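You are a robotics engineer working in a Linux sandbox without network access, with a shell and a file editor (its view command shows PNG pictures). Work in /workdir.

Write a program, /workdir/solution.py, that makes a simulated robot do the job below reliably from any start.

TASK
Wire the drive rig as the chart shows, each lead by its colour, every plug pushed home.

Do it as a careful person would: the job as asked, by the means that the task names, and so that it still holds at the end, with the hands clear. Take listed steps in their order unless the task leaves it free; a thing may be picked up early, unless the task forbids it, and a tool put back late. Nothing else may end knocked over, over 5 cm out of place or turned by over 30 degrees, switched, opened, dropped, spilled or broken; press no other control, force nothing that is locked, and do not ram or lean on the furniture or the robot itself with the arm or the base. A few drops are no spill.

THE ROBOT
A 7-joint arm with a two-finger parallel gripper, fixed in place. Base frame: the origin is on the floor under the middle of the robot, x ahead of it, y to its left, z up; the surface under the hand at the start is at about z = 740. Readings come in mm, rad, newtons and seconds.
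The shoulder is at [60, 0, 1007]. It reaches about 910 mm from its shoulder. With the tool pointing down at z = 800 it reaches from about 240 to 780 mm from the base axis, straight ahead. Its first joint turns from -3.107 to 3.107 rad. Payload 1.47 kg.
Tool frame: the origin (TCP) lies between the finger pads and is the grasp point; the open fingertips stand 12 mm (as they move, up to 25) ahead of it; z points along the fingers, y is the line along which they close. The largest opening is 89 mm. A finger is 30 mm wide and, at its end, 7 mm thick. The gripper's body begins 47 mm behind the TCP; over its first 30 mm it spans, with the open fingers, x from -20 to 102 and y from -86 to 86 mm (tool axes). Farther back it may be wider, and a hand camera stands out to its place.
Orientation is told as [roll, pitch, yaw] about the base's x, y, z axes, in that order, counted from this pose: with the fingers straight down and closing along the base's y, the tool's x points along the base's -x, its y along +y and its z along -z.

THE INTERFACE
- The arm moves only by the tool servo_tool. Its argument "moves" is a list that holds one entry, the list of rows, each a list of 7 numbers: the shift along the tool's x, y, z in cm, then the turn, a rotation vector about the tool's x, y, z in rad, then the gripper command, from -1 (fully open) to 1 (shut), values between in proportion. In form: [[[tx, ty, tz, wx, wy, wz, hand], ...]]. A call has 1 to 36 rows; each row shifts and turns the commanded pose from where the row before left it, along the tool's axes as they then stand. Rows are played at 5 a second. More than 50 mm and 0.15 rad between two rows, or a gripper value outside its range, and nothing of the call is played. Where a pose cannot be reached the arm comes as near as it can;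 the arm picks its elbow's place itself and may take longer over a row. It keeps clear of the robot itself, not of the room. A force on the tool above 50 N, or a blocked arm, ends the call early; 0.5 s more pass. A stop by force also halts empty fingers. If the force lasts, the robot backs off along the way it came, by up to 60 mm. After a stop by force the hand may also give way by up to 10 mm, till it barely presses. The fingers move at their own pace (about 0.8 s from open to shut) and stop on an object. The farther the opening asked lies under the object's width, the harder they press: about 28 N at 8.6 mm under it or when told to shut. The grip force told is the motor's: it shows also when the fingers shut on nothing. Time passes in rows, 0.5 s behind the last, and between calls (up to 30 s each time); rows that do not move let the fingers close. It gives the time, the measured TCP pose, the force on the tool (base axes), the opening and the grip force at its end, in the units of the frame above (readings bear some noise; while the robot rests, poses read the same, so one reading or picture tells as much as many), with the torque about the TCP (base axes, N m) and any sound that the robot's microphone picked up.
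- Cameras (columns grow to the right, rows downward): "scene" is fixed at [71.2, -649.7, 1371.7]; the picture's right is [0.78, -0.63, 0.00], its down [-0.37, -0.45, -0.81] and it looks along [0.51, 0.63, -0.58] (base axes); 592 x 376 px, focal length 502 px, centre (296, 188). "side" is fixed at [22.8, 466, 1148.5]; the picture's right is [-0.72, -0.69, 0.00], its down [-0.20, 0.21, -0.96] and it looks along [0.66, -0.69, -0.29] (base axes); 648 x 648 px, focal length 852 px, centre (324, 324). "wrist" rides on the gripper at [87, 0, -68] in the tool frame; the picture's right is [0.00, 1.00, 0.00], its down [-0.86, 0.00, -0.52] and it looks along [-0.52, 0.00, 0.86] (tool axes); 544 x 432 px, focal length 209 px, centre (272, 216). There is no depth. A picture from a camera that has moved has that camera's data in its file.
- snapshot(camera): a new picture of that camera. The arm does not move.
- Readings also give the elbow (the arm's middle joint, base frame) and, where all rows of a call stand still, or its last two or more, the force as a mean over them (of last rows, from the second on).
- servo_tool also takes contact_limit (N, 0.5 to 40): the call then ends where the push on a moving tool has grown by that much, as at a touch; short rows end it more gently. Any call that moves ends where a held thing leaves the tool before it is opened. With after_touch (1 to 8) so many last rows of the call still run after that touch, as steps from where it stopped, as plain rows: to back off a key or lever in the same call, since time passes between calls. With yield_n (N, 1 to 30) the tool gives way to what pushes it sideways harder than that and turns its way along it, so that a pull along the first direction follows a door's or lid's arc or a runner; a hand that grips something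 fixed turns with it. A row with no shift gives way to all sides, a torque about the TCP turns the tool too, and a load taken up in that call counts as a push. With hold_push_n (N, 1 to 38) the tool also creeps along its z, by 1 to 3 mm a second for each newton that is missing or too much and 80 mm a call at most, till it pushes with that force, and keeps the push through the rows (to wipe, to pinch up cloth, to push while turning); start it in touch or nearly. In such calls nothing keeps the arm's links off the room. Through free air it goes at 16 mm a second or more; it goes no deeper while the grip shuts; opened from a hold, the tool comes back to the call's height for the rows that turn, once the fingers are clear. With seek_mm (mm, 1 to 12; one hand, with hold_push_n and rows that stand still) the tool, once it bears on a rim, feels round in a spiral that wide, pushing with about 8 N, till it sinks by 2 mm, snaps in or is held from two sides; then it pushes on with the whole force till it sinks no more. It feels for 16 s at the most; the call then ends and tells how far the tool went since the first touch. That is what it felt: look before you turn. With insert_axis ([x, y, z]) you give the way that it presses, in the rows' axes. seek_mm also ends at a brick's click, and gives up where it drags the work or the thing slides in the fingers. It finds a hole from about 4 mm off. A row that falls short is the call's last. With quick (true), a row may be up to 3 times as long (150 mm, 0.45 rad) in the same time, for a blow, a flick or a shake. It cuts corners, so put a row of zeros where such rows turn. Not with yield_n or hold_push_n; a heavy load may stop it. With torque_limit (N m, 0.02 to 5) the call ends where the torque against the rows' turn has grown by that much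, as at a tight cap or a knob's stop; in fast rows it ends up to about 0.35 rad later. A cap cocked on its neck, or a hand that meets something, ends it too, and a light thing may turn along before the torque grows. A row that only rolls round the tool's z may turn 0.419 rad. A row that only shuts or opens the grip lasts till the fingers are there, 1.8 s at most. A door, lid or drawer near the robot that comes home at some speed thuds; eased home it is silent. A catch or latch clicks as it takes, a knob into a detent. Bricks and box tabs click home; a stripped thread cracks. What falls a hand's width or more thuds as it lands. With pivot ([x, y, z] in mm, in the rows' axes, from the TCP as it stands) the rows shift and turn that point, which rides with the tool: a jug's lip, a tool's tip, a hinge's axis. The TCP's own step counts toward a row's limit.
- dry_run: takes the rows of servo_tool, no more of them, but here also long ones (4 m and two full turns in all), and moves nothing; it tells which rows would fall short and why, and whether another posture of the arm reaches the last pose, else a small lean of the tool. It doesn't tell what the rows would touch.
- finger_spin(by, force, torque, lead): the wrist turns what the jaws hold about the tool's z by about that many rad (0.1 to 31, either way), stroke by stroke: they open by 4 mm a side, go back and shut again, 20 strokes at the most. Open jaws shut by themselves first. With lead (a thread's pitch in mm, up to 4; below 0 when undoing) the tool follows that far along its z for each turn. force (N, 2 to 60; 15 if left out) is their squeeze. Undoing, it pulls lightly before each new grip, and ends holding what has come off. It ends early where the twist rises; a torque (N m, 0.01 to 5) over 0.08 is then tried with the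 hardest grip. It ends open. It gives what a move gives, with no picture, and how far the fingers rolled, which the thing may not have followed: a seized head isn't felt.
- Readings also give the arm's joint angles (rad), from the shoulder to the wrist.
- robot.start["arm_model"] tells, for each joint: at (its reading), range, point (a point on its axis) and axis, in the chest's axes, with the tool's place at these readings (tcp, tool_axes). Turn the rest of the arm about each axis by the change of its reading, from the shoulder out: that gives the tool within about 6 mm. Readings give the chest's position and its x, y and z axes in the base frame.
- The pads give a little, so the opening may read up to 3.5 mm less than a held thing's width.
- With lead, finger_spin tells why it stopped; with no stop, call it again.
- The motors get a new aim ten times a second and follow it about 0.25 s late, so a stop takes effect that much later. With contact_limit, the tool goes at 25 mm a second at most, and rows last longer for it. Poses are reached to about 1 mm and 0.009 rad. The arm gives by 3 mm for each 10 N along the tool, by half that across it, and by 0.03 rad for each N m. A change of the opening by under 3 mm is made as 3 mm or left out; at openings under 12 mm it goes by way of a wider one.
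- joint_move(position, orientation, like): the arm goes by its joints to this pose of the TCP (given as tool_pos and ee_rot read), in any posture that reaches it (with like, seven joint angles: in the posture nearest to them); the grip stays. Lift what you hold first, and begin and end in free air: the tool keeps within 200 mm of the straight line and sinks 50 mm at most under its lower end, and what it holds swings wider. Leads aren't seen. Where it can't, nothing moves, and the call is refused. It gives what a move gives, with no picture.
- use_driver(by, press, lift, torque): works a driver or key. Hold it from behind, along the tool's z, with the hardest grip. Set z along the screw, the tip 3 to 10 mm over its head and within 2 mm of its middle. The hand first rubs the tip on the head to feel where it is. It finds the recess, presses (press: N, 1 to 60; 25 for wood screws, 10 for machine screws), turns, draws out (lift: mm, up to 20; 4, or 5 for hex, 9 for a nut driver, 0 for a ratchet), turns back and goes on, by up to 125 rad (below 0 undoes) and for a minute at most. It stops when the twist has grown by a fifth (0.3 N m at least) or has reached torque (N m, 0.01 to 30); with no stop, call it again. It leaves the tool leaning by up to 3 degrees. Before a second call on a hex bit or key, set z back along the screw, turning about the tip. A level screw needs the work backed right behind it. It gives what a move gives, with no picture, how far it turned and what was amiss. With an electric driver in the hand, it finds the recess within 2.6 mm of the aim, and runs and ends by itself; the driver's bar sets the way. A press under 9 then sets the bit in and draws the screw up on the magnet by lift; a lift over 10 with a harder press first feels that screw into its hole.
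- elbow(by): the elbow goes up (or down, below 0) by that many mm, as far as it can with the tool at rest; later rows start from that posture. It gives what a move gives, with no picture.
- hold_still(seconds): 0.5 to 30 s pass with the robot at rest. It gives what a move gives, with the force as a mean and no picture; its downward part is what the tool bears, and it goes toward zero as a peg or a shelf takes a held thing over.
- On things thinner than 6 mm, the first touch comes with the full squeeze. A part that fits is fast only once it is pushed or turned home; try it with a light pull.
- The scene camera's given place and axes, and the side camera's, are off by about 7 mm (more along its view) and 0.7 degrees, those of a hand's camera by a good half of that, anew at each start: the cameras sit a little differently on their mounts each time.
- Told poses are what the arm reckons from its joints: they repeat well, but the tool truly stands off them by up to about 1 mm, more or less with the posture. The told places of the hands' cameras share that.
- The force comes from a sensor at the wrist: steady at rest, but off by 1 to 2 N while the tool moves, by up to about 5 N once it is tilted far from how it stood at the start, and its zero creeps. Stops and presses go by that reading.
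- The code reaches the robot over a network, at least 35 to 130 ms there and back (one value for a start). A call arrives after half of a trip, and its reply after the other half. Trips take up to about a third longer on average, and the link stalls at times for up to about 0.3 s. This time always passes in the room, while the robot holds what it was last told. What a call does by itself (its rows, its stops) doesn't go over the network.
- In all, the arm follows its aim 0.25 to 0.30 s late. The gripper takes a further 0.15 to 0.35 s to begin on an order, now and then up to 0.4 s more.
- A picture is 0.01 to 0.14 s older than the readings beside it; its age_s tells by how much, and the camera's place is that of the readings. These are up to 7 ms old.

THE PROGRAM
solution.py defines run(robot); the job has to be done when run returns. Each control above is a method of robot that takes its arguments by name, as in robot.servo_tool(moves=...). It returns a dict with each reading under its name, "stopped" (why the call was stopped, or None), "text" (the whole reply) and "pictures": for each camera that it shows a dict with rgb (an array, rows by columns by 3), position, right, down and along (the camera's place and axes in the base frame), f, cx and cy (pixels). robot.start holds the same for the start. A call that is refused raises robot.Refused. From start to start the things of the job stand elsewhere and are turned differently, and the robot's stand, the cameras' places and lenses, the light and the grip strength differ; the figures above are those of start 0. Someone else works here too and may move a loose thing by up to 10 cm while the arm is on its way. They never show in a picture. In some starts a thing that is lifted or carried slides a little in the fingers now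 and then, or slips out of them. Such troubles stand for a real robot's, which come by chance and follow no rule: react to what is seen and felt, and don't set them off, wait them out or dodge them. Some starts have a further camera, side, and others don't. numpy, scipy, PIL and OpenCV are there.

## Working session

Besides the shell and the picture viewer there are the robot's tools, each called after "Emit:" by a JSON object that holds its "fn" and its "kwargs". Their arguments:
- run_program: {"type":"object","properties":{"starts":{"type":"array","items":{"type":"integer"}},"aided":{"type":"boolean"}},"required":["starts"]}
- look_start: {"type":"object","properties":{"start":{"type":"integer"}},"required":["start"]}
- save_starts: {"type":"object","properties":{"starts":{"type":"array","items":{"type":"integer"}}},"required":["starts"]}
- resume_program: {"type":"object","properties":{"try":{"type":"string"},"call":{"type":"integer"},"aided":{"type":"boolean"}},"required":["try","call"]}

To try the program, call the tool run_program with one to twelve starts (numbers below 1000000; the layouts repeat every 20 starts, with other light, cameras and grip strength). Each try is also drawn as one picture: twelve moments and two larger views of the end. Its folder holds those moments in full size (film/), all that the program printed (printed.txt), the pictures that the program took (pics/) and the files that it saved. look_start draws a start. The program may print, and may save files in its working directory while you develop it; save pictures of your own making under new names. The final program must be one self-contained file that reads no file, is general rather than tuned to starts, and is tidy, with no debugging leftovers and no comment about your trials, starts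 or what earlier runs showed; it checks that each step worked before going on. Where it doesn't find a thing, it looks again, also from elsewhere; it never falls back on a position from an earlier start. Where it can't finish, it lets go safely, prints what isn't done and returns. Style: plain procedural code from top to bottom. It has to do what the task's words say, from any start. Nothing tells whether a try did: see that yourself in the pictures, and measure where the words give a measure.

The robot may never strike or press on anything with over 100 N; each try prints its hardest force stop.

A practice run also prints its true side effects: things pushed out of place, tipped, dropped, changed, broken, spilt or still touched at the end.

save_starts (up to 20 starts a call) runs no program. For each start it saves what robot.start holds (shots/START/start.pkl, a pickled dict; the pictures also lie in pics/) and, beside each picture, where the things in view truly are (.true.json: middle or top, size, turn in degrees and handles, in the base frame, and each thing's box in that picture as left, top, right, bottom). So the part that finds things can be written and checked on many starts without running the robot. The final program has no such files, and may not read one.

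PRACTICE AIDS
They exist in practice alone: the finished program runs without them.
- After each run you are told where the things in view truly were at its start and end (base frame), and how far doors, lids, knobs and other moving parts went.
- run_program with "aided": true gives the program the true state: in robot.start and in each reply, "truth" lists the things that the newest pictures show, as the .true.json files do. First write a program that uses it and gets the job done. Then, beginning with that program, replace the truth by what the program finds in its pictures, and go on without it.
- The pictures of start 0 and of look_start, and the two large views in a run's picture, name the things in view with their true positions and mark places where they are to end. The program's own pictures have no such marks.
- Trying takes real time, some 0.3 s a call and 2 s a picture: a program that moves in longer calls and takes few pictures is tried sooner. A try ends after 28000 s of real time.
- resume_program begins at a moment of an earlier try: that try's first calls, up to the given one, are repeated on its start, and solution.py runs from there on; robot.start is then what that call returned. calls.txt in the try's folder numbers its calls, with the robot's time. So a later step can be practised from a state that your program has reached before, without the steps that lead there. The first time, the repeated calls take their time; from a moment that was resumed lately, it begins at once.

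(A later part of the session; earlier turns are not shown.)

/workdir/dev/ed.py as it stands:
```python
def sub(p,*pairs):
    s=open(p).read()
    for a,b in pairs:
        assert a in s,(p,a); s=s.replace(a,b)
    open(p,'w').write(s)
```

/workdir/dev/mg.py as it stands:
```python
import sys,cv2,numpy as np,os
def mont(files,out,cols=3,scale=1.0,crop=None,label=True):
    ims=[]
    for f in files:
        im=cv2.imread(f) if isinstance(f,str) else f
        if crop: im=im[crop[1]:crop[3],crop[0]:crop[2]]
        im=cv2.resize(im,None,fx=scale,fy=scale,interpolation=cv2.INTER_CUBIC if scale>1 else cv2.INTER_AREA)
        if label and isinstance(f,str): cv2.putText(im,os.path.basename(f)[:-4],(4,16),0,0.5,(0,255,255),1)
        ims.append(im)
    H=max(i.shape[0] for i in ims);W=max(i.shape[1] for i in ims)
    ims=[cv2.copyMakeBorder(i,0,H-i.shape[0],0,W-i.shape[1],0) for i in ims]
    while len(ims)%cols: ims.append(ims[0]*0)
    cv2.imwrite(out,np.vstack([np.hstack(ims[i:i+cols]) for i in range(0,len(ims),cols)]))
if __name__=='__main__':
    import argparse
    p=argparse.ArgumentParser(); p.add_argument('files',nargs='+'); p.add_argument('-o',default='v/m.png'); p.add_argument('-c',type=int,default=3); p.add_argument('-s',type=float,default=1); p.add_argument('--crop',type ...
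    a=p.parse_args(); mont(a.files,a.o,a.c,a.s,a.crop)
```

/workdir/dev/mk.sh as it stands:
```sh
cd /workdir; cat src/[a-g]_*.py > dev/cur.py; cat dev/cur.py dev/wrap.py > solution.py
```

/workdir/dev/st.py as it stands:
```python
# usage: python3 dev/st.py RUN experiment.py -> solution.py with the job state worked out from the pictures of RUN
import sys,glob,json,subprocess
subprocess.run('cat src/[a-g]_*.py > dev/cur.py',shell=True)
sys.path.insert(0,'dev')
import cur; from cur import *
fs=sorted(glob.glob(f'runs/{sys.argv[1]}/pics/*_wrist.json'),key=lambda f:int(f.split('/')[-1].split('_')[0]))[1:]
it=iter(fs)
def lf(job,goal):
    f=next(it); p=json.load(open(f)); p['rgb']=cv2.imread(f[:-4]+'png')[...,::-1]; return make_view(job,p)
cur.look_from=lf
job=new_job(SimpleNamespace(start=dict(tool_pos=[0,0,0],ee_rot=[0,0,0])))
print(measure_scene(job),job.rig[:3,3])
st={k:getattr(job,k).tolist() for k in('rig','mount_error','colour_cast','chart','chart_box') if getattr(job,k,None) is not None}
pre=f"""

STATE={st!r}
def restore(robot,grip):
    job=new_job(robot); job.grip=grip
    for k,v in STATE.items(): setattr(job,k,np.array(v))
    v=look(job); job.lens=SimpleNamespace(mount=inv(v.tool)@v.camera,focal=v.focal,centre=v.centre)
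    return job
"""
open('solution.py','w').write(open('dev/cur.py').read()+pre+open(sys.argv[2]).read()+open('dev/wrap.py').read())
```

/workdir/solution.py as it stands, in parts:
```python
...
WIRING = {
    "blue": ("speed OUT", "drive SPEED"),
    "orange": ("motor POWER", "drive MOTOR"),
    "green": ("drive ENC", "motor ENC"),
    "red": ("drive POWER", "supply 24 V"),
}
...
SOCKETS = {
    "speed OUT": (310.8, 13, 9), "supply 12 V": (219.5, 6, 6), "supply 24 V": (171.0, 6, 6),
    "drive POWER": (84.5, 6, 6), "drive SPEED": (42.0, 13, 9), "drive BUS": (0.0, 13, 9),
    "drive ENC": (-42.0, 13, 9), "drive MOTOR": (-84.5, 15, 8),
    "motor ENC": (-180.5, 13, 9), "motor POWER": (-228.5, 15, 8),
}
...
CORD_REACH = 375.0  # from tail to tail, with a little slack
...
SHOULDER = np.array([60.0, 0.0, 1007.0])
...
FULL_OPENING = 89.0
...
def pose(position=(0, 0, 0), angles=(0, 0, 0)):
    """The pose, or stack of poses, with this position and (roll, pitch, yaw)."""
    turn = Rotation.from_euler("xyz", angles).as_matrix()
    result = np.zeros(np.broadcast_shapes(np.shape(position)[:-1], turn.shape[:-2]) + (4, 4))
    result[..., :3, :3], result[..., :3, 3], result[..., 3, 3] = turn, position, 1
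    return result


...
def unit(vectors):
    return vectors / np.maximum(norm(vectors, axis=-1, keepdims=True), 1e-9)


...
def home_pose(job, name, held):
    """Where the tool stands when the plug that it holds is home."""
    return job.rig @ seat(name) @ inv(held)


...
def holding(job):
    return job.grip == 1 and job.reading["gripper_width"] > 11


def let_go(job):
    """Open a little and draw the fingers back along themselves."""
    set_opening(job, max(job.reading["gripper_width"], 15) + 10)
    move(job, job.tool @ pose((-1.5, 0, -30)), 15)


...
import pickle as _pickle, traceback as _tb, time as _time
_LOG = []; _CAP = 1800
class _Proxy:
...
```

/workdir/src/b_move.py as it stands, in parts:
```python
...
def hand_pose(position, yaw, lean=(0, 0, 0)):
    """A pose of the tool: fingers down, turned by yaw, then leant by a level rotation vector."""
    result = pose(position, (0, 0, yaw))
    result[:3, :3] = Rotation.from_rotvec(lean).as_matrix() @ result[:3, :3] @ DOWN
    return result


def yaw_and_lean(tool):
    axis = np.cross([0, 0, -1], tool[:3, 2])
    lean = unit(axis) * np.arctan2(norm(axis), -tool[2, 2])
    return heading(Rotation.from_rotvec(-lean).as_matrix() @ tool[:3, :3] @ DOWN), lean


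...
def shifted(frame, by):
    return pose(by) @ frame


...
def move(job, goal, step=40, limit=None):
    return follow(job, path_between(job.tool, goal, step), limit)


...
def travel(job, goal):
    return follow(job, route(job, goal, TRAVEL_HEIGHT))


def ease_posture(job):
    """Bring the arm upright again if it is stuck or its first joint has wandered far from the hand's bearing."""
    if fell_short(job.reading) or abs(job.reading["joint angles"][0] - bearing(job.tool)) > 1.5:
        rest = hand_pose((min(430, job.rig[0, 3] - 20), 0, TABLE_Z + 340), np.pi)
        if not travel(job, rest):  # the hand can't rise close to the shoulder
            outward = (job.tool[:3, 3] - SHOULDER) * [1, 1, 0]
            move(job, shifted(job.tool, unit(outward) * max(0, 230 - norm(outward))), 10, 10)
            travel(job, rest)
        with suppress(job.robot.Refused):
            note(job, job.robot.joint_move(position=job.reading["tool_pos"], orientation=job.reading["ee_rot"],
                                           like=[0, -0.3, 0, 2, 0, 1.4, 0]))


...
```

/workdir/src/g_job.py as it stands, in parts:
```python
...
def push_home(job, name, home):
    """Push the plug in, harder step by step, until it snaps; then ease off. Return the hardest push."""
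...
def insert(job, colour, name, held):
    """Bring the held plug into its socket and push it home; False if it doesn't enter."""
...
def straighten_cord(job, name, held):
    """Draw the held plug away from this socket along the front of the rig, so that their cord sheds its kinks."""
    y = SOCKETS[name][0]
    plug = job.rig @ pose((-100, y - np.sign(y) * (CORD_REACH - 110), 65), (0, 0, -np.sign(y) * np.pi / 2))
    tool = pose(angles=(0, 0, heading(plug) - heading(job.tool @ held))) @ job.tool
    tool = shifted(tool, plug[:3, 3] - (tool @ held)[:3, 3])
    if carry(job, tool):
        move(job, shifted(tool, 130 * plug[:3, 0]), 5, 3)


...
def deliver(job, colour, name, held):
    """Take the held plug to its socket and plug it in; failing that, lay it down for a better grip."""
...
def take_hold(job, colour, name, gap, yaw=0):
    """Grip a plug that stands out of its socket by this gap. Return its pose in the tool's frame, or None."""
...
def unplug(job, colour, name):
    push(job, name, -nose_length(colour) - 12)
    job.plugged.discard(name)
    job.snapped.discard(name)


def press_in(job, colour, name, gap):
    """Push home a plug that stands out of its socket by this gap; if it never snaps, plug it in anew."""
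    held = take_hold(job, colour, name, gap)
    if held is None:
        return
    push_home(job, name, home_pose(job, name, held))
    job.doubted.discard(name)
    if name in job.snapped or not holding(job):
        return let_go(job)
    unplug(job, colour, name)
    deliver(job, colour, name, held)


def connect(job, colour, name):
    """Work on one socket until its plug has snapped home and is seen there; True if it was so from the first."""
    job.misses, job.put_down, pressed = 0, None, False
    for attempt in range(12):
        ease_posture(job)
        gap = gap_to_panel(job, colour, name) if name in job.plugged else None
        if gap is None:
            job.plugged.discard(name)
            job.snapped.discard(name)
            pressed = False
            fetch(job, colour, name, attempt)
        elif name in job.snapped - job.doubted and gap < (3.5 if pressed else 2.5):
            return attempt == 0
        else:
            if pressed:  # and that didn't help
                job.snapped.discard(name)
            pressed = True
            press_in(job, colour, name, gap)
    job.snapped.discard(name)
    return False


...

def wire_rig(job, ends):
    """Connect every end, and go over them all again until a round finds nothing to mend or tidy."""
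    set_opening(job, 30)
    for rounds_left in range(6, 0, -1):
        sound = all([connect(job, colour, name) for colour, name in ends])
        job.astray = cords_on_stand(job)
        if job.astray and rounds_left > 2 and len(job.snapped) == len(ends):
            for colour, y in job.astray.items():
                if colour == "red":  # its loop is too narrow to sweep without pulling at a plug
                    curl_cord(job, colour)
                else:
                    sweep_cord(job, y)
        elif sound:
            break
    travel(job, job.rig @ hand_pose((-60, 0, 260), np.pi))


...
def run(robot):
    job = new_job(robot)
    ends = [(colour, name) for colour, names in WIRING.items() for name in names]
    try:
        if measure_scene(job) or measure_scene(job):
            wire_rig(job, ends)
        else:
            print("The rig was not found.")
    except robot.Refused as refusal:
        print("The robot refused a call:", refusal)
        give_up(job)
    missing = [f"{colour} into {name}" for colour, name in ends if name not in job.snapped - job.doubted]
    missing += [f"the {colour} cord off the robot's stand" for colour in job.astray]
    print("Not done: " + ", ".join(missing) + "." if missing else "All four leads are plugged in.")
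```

View /workdir/v/m.png

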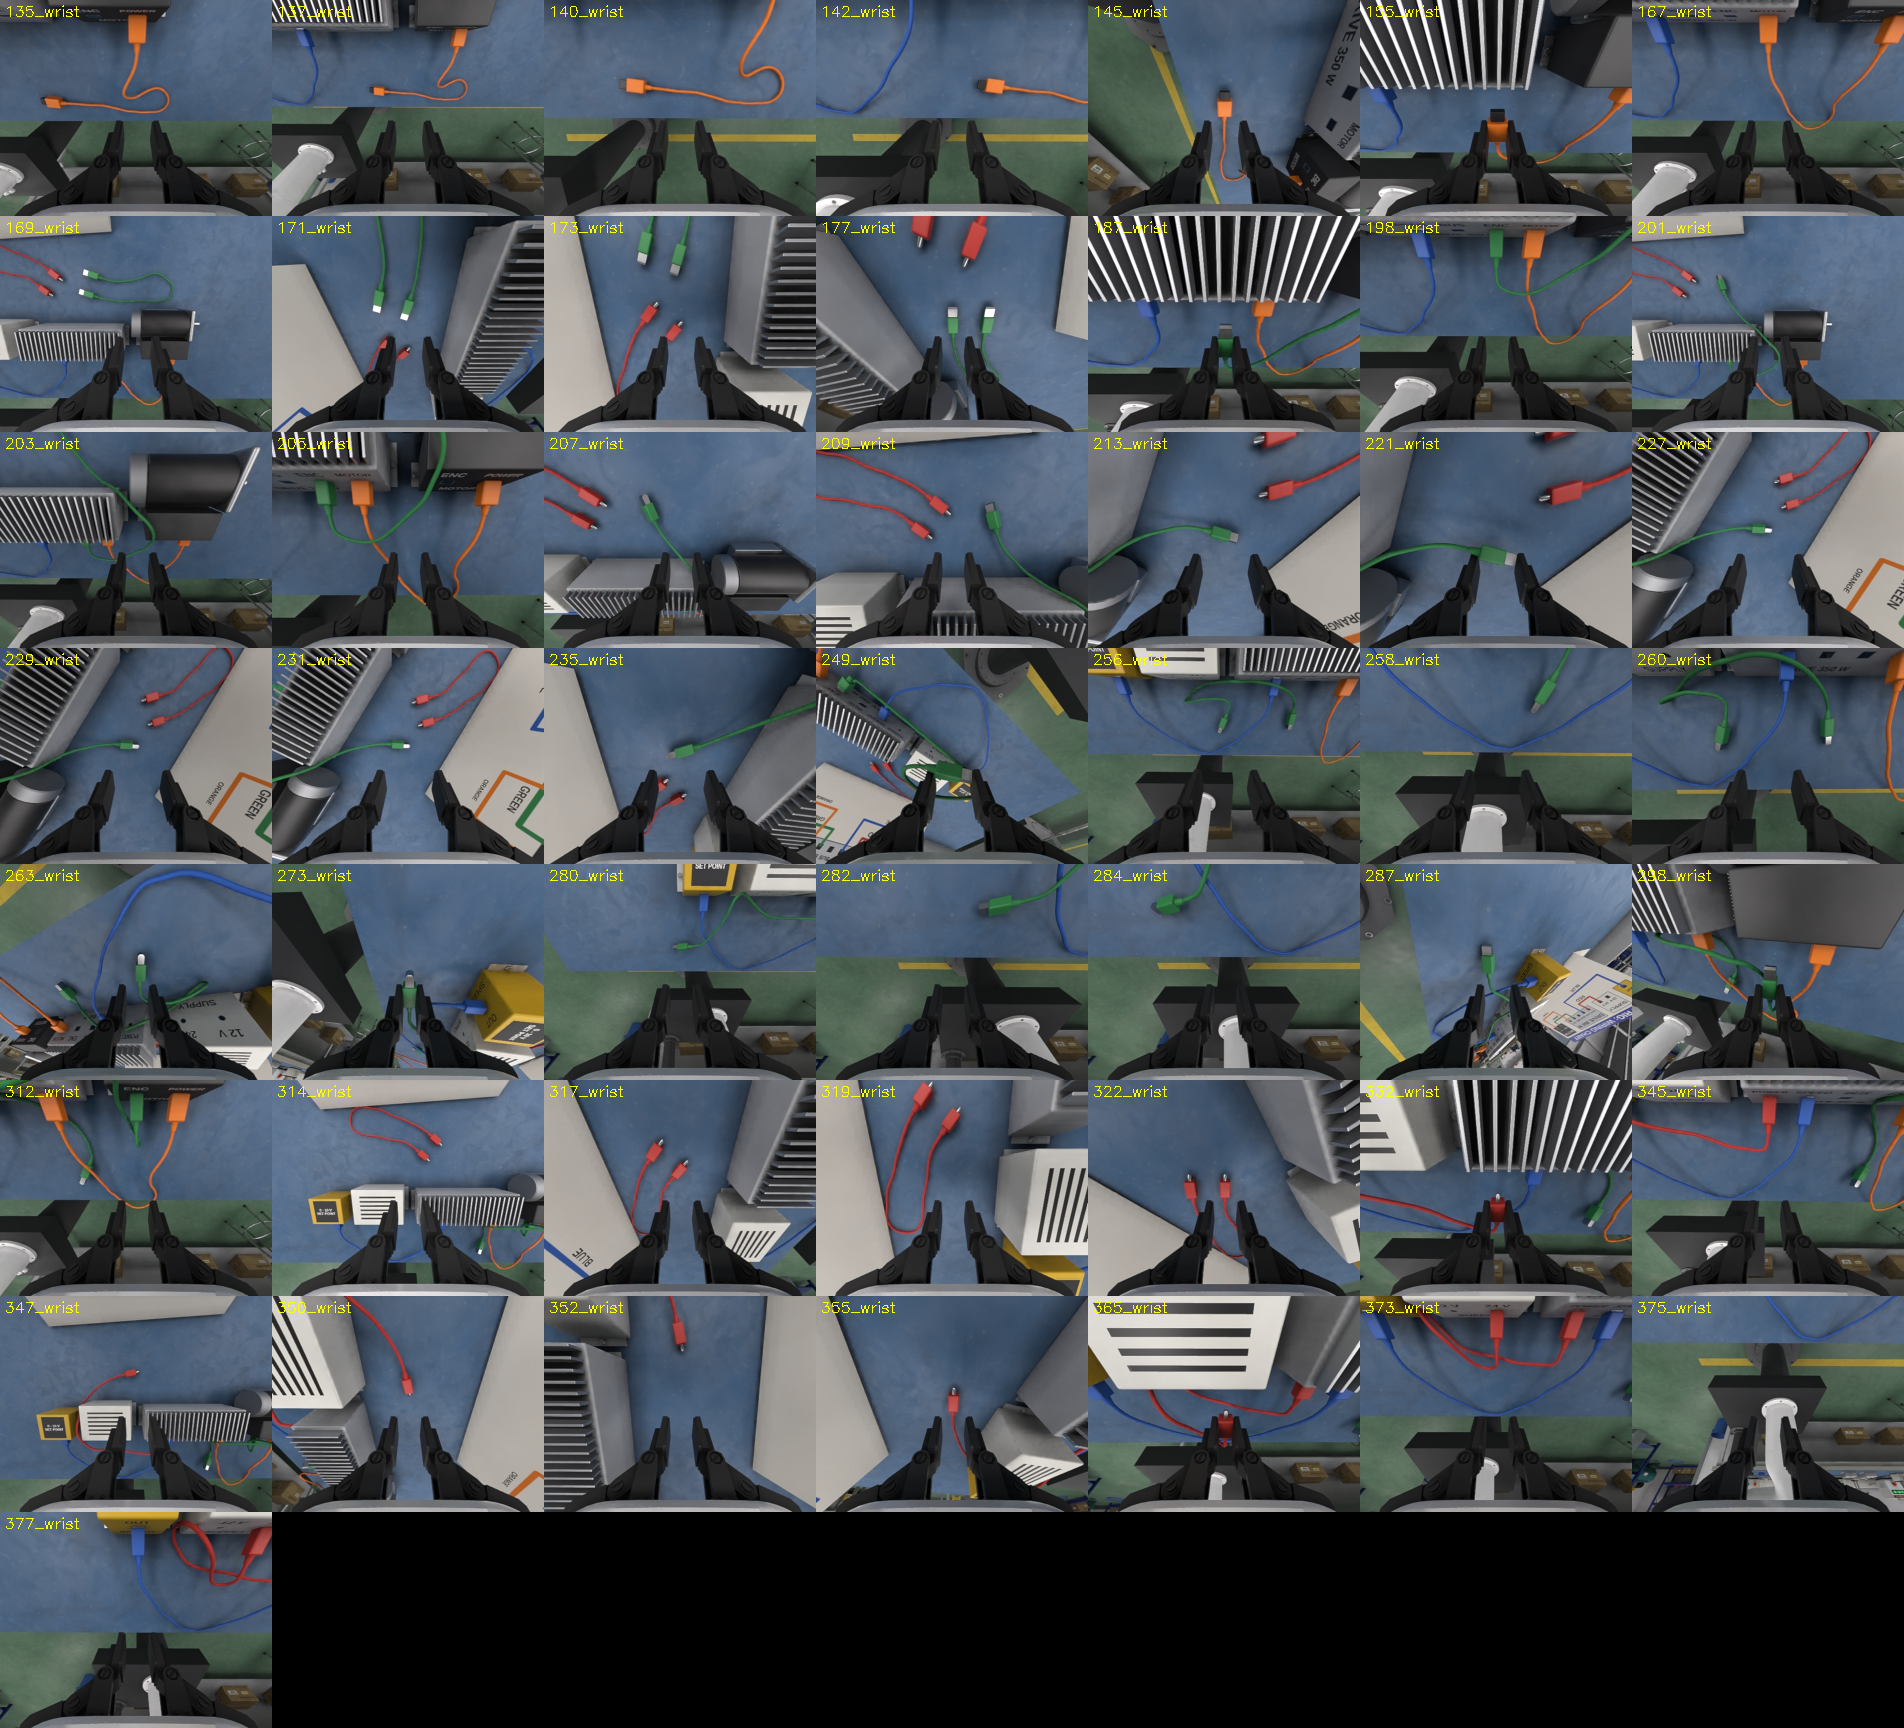

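```bash
cd /workdir/runs/036_start158/pics; python3 ../../../dev/mg.py 205_wrist.png 213_wrist.png 221_wrist.png 235_wrist.png 249_wrist.png 256_wrist.png -c 3 -s 1.1 -o /workdir/v/m.png; cd ..; sed -n 160,230p calls.txt | tr '\n' ';'
```

```text
160 349.4 s servo_tool;161 350.3 s servo_tool;162 351.1 s servo_tool;163 353.0 s servo_tool;164 354.5 s servo_tool;165 356.6 s servo_tool;166 356.6 s snapshot;167 359.1 s servo_tool;168 359.2 s snapshot;169 361.6 s servo_tool;170 361.7 s snapshot;171 363.8 s servo_tool;172 363.9 s snapshot;173 370.6 s servo_tool;174 370.7 s snapshot;175 373.0 s servo_tool;176 373.1 s snapshot;177 378.1 s dry_run;178 384.0 s servo_tool;179 384.1 s snapshot;180 390.8 s dry_run;181 391.8 s servo_tool;182 393.7 s servo_tool;183 395.7 s servo_tool;184 397.8 s servo_tool;185 399.4 s servo_tool;186 399.5 s snapshot;187 401.6 s servo_tool;188 403.9 s servo_tool;189 405.3 s servo_tool;190 406.8 s servo_tool;191 408.4 s servo_tool;192 408.6 s snapshot;193 410.4 s servo_tool;194 410.5 s snapshot;195 411.4 s servo_tool;196 411.5 s snapshot;197 416.1 s dry_run;198 423.6 s servo_tool;199 423.7 s snapshot;200 430.4 s dry_run;201 438.0 s servo_tool;202 439.9 s servo_tool;203 441.9 s servo_tool;204 443.9 s servo_tool;205 445.8 s servo_tool;206 460.8 s servo_tool;207 464.2 s servo_tool;208 466.7 s servo_tool;209 468.9 s servo_tool;210 470.9 s servo_tool;211 473.9 s servo_tool;212 474.0 s snapshot;213 481.9 s servo_tool;214 484.1 s servo_tool;215 485.6 s servo_tool;216 487.1 s servo_tool;217 492.1 s servo_tool;218 492.3 s snapshot;219 494.9 s servo_tool;220 495.0 s snapshot;221 497.4 s servo_tool;222 497.6 s snapshot;223 502.3 s dry_run;224 509.0 s servo_tool;225 509.1 s snapshot;226 514.7 s dry_run;227 515.8 s servo_tool;228 517.6 s servo_tool;229 519.9 s servo_tool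;230 521.5 s servo_tool;
```

View /workdir/v/m.png

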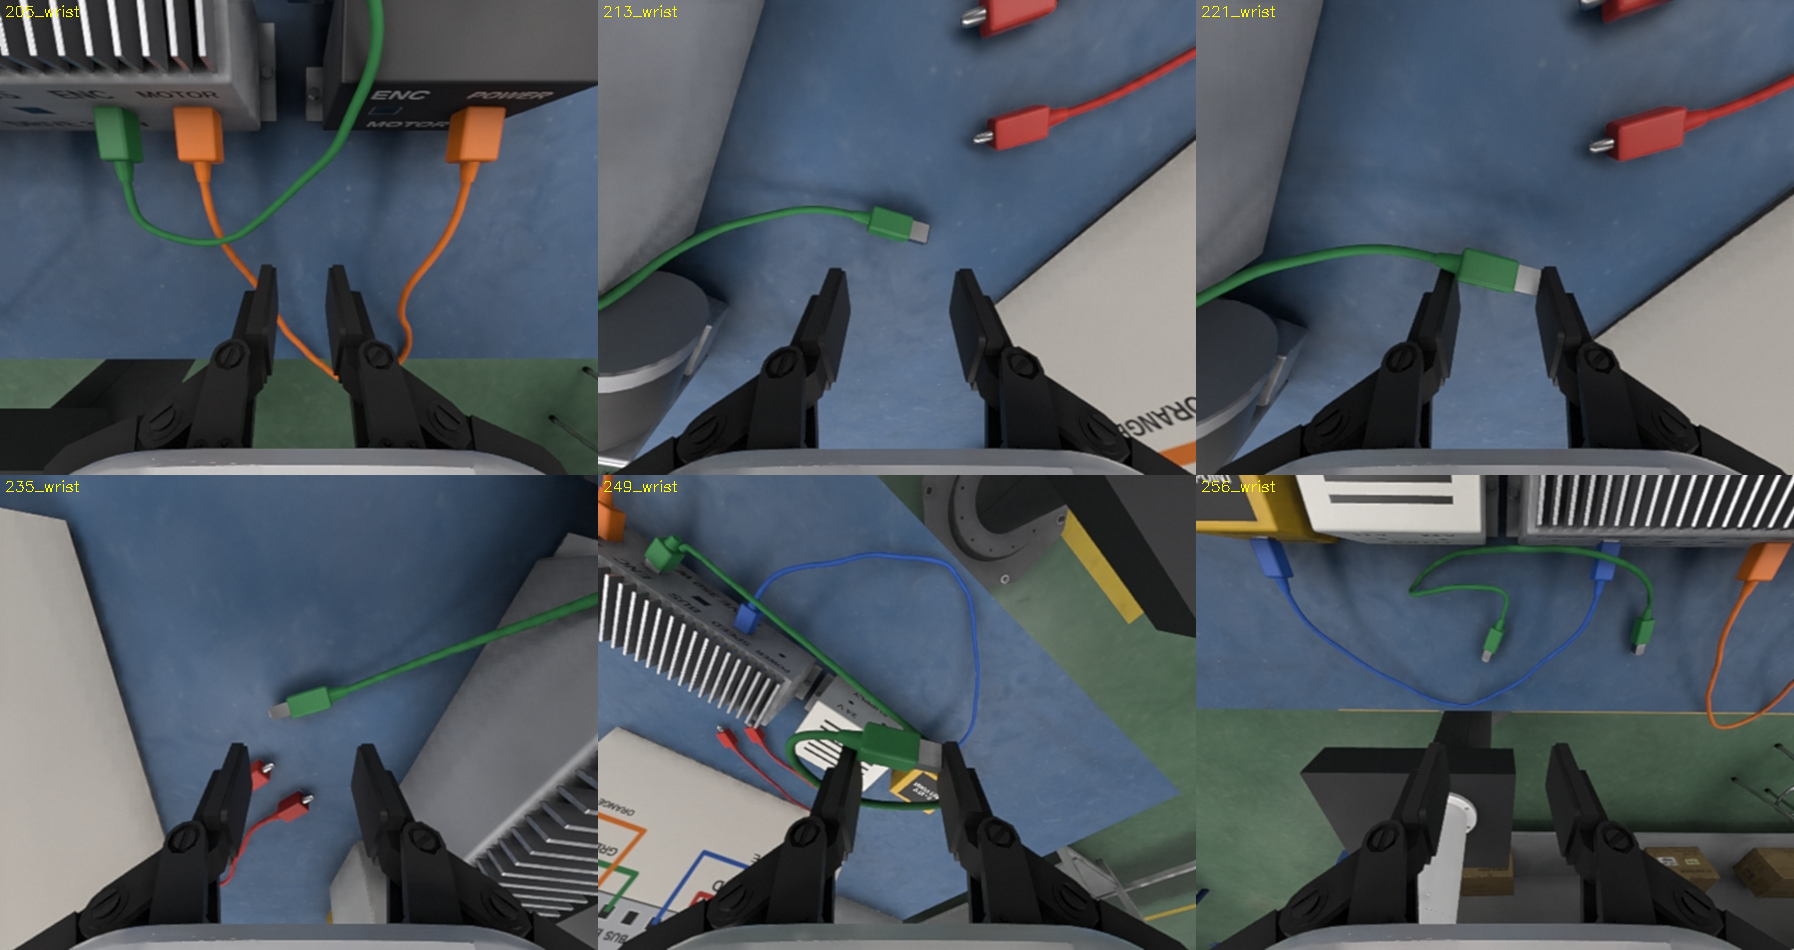

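```bash
cd /workdir/runs/036_start158/pics; ls | grep -c wrist.png; python3 ../../../dev/mg.py $(ls | grep 'wrist.png' | sed 's/_wrist.png//' | sort -n | awk '$1>=469 && $1<800 {printf "%03d_wrist.png ", $1}') -c 9 -s 0.4 -o /workdir/v/m.png; ls | grep 'wrist.png' | sed 's/_wrist.png//' | sort -n | tail -1; tail -1 ../calls.txt
```

```text
784
2895
2811 6142.0 s servo_tool
```

View /workdir/v/m.png

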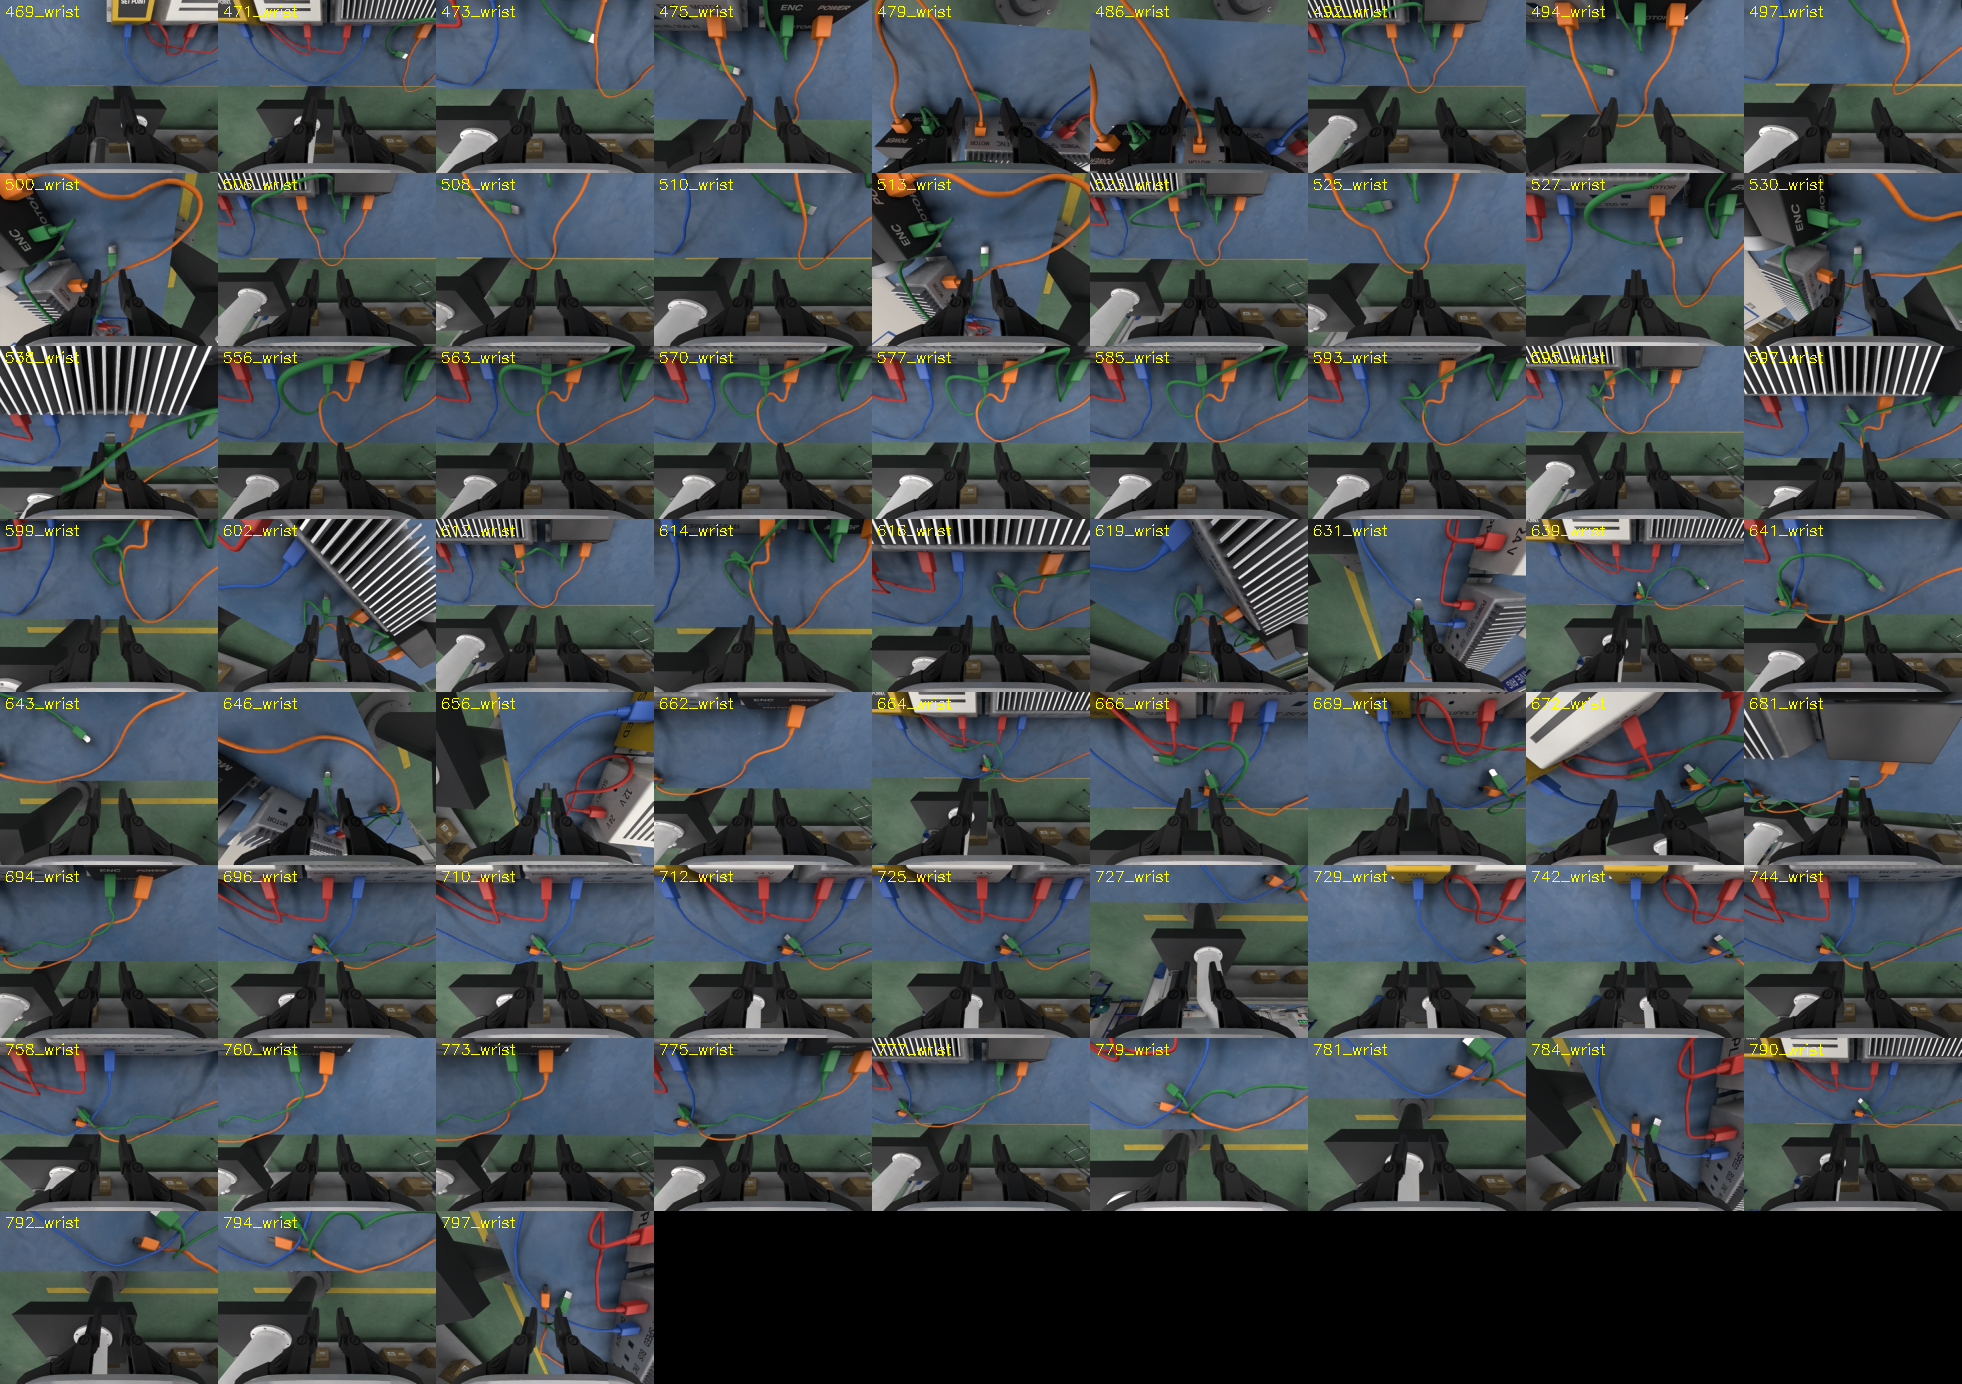

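```bash
cd /workdir && cat > /tmp/e.py <<'EOF'
import sys; sys.path.insert(0,'dev')
from ed import sub
sub('src/b_move.py',('''        if not travel(job, rest):  # the hand can't rise close to the shoulder
            outward = (job.tool[:3, 3] - SHOULDER) * [1, 1, 0]
            move(job, shifted(job.tool, unit(outward) * max(0, 230 - norm(outward))), 10, 10)
''','''        if not travel(job, rest):  # the hand can't rise while it is close to the shoulder or leans toward it
            outward = (job.tool[:3, 3] - SHOULDER) * [1, 1, 0]
            position = job.tool[:3, 3] + unit(outward) * max(0, 230 - norm(outward))
            move(job, hand_pose(position, yaw_and_lean(job.tool)[0]), 10, 10)
'''))
sub('src/g_job.py',
('''    """Draw the held plug away from this socket along the front of the rig, so that their cord sheds its kinks."""
    y = SOCKETS[name][0]
    plug = job.rig @ pose((-100, y - np.sign(y) * (CORD_REACH - 110), 65), (0, 0, -np.sign(y) * np.pi / 2))
''','''    """Draw the held plug gently away from this socket, along the rig, so that their cord sheds its kinks."""
    y = SOCKETS[name][0]
    plug = job.rig @ pose((-100, y - np.sign(y) * 130, 80), (0, 0, -np.sign(y) * np.pi / 2))
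'''),
('''move(job, shifted(tool, 130 * plug[:3, 0]), 5, 3)''','''move(job, shifted(tool, (CORD_REACH - 110) * plug[:3, 0]), 8, 3)'''),
('''    """Push home a plug that stands out of its socket by this gap; if it never snaps, plug it in anew."""
    held = take_hold(job, colour, name, gap)
    if held is None:
        return
    push_home(job, name, home_pose(job, name, held))
    job.doubted.discard(name)
    if name in job.snapped or not holding(job):
        return let_go(job)
    unplug(job, colour, name)
    deliver(job, colour, name, held)
''','''    """Push home a plug that stands out of its socket by this gap; if it never snaps, plug it in anew.
    False if a cord keeps the fingers off it, which leaves it to be judged by sight."""
    held = take_hold(job, colour, name, gap)
    job.doubted.discard(name)
    if held is None:
        return False
    push_home(job, name, home_pose(job, name, held))
    if name in job.snapped or not holding(job):
        let_go(job)
    else:
        unplug(job, colour, name)
        deliver(job, colour, name, held)
    return True
'''),
('''            pressed = True
            press_in(job, colour, name, gap)
    job.snapped.discard(name)
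    return False
''','''            pressed = press_in(job, colour, name, gap)
    job.snapped.discard(name)
    return False


def wire_lead(job, colour):
    """Connect both ends of a lead and see that the first has stayed in; True if nothing had to be done."""
    first, second = WIRING[colour]
    return all([connect(job, colour, name) for name in (first, second, first)])
'''),
('''def wire_rig(job, ends):
    """Connect every end, and go over''','''def wire_rig(job):
    """Connect every lead, and go over'''),
('''all([connect(job, colour, name) for colour, name in ends])
        job.astray''','''all([wire_lead(job, colour) for colour in WIRING])
        job.astray'''),
('len(job.snapped) == len(ends)','len(job.snapped) == 2 * len(WIRING)'),
('''    ends = [(colour, name) for colour, names in WIRING.items() for name in names]
''',''),
('wire_rig(job, ends)','wire_rig(job)'),
('''    missing = [f"{colour} into {name}" for colour, name in ends if name not in job.snapped - job.doubted]
''','''    done = job.snapped - job.doubted
    missing = [f"{colour} into {name}" for colour, names in WIRING.items() for name in names if name not in done]
'''),
)
EOF
python3 /tmp/e.py && cat > dev/x6.py <<'EOF'


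def run(robot):
    job=restore(robot,1-2*55/FULL_OPENING)
    job.plugged=set(WIRING['blue']+WIRING['orange']+('drive ENC',)); job.snapped=set(job.plugged)
    job.last_seen['green']=job.tool[:3,3].copy(); job.last_seen['red']=job.tool[:3,3].copy()
    connect(job,'green','motor ENC')
    wire_rig(job)
    print(job.snapped-job.doubted,job.astray)
EOF
python3 dev/st.py 036_start158 dev/x6.py; sed -i 's/_CAP = 1800/_CAP = 2000/' solution.py
```

```text
True [ 459.30049003 -226.24292692  740.47628195]
```

Emit:
{"fn": "resume_program", "kwargs": {"try": "036_start158", "call": 190}}

```text
start 158: the program ran to its end; ended at 908 s after 223 calls; force stops 0; side effects: none; picture: runs/038_start158/film.png
truly, at the start (base frame, mm): blue rig lead middle [307.0, -39.0, 743.0]; blue plug middle [345.0, -159.0, 747.0], turned -151.0 degrees; blue plug middle [387.0, -136.0, 747.0], turned -151.0 degrees; red rig lead middle [685.0, -40.0, 743.0]; red plug middle [616.0, -133.0, 747.0], turned 141.0 degrees; red plug middle [653.0, -163.0, 747.0], turned 141.0 degrees; green rig lead middle [619.0, -371.0, 743.0]; green plug middle [607.0, -243.0, 747.0], turned -18.0 degrees; green plug middle [653.0, -258.0, 747.0], turned -18.0 degrees; orange rig lead middle [333.0, -412.0, 743.0]; orange plug middle [333.0, -287.0, 747.0], turned -11.0 degrees; orange plug middle [381.0, -297.0, 747.0], turned -11.0 degrees
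truly, at the end (base frame, mm): blue rig lead middle [345.0, -51.0, 762.0]; blue plug middle [447.0, -182.0, 782.0], turned -92.0 degrees; blue plug middle [447.0, 84.0, 782.0], turned -88.0 degrees; red rig lead middle [399.0, -44.0, 766.0]; red plug middle [447.0, -141.0, 782.0], turned -91.0 degrees; red plug middle [446.0, -54.0, 781.0], turned -90.0 degrees; green rig lead middle [411.0, -324.0, 789.0]; green plug middle [448.0, -267.0, 782.0], turned -90.0 degrees; green plug middle [448.0, -406.0, 782.0], turned -90.0 degrees; orange rig lead middle [335.0, -394.0, 761.0]; orange plug middle [448.0, -309.0, 782.0], turned -90.0 degrees; orange plug middle [448.0, -454.0, 782.0], turned -91.0 degrees
{'speed OUT', 'drive POWER', 'drive ENC', 'supply 24 V', 'drive MOTOR', 'motor POWER', 'motor ENC', 'drive SPEED'} {}
cpu 58 calls 224 pics 63
```

```bash
cd /workdir && python3 dev/br.py 038_start158; sh dev/mk.sh && cp dev/cur.py solution.py && grep -cE '_LOG|pickle|STATE' solution.py; awk 'length>120' solution.py | wc -l; python3 -m pyflakes solution.py 2>&1 | head; cp solution.py dev/final_v4.py
```

```text
== 038_start158 rig [ 459. -226.]
[11] t411 green (1 fits) at [164 -14  10] rpy [-70  -7  30] m1.6 g6/50 g6/52 pick w14.0 laid[187  24  66]
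[43] t448 green (1 fits) at [217  31   9] rpy [102   0  31] m1.5 g10/51 g10/51 pick w40.0 laid[-91 208  57]
[79] t524 green (1 fits) at [-64 244  10] rpy [ -54    3 -130] m1.4 g12/52 g12/52 pick w40.4 laid[-109  264   62]
[111] t567 green (1 fits) at [-73 231  10] rpy [ -58    1 -121] m1.4 g15/52 g15/52 pick w41.2 laid[-114  346   57]
[146] t626 green (1 fits) at [-100  324    8] rpy [  2   2 109] m1.5 g1/25 g1/25 pick w15.2 held1.2 <snap> motor ENC:in JM gap-0.7 gap0.5 gap1.3 gap-0.5 gap-0.2 gap-0.1 gap-0.6 gap0.9 gap-0.7 gap0.3
[241] t734 red (1 fits) at [156  93   7] rpy [   0    0 -130] m1.5 g1/25 g1/25 pick w14.8 held1.4 seek <snap> drive POWER:in gap-0.0
[286] t802 red (1 fits) at [153 143   8] rpy [  0   6 -76] m1.4 g1/25 g1/25 pick w15.2 held1.3 seek <snap> supply 24 V:in JM gap0.5 gap0.1 gap0.0 gap1.7 gap0.9 gap-1.3 gap0.5 gap-0.0 gap0.6 gap-0.7 gap-0.2 gap0.4 gap-0.1 gap-0.6
end 907.5
0
0
python3.13: No module named pyflakes
```

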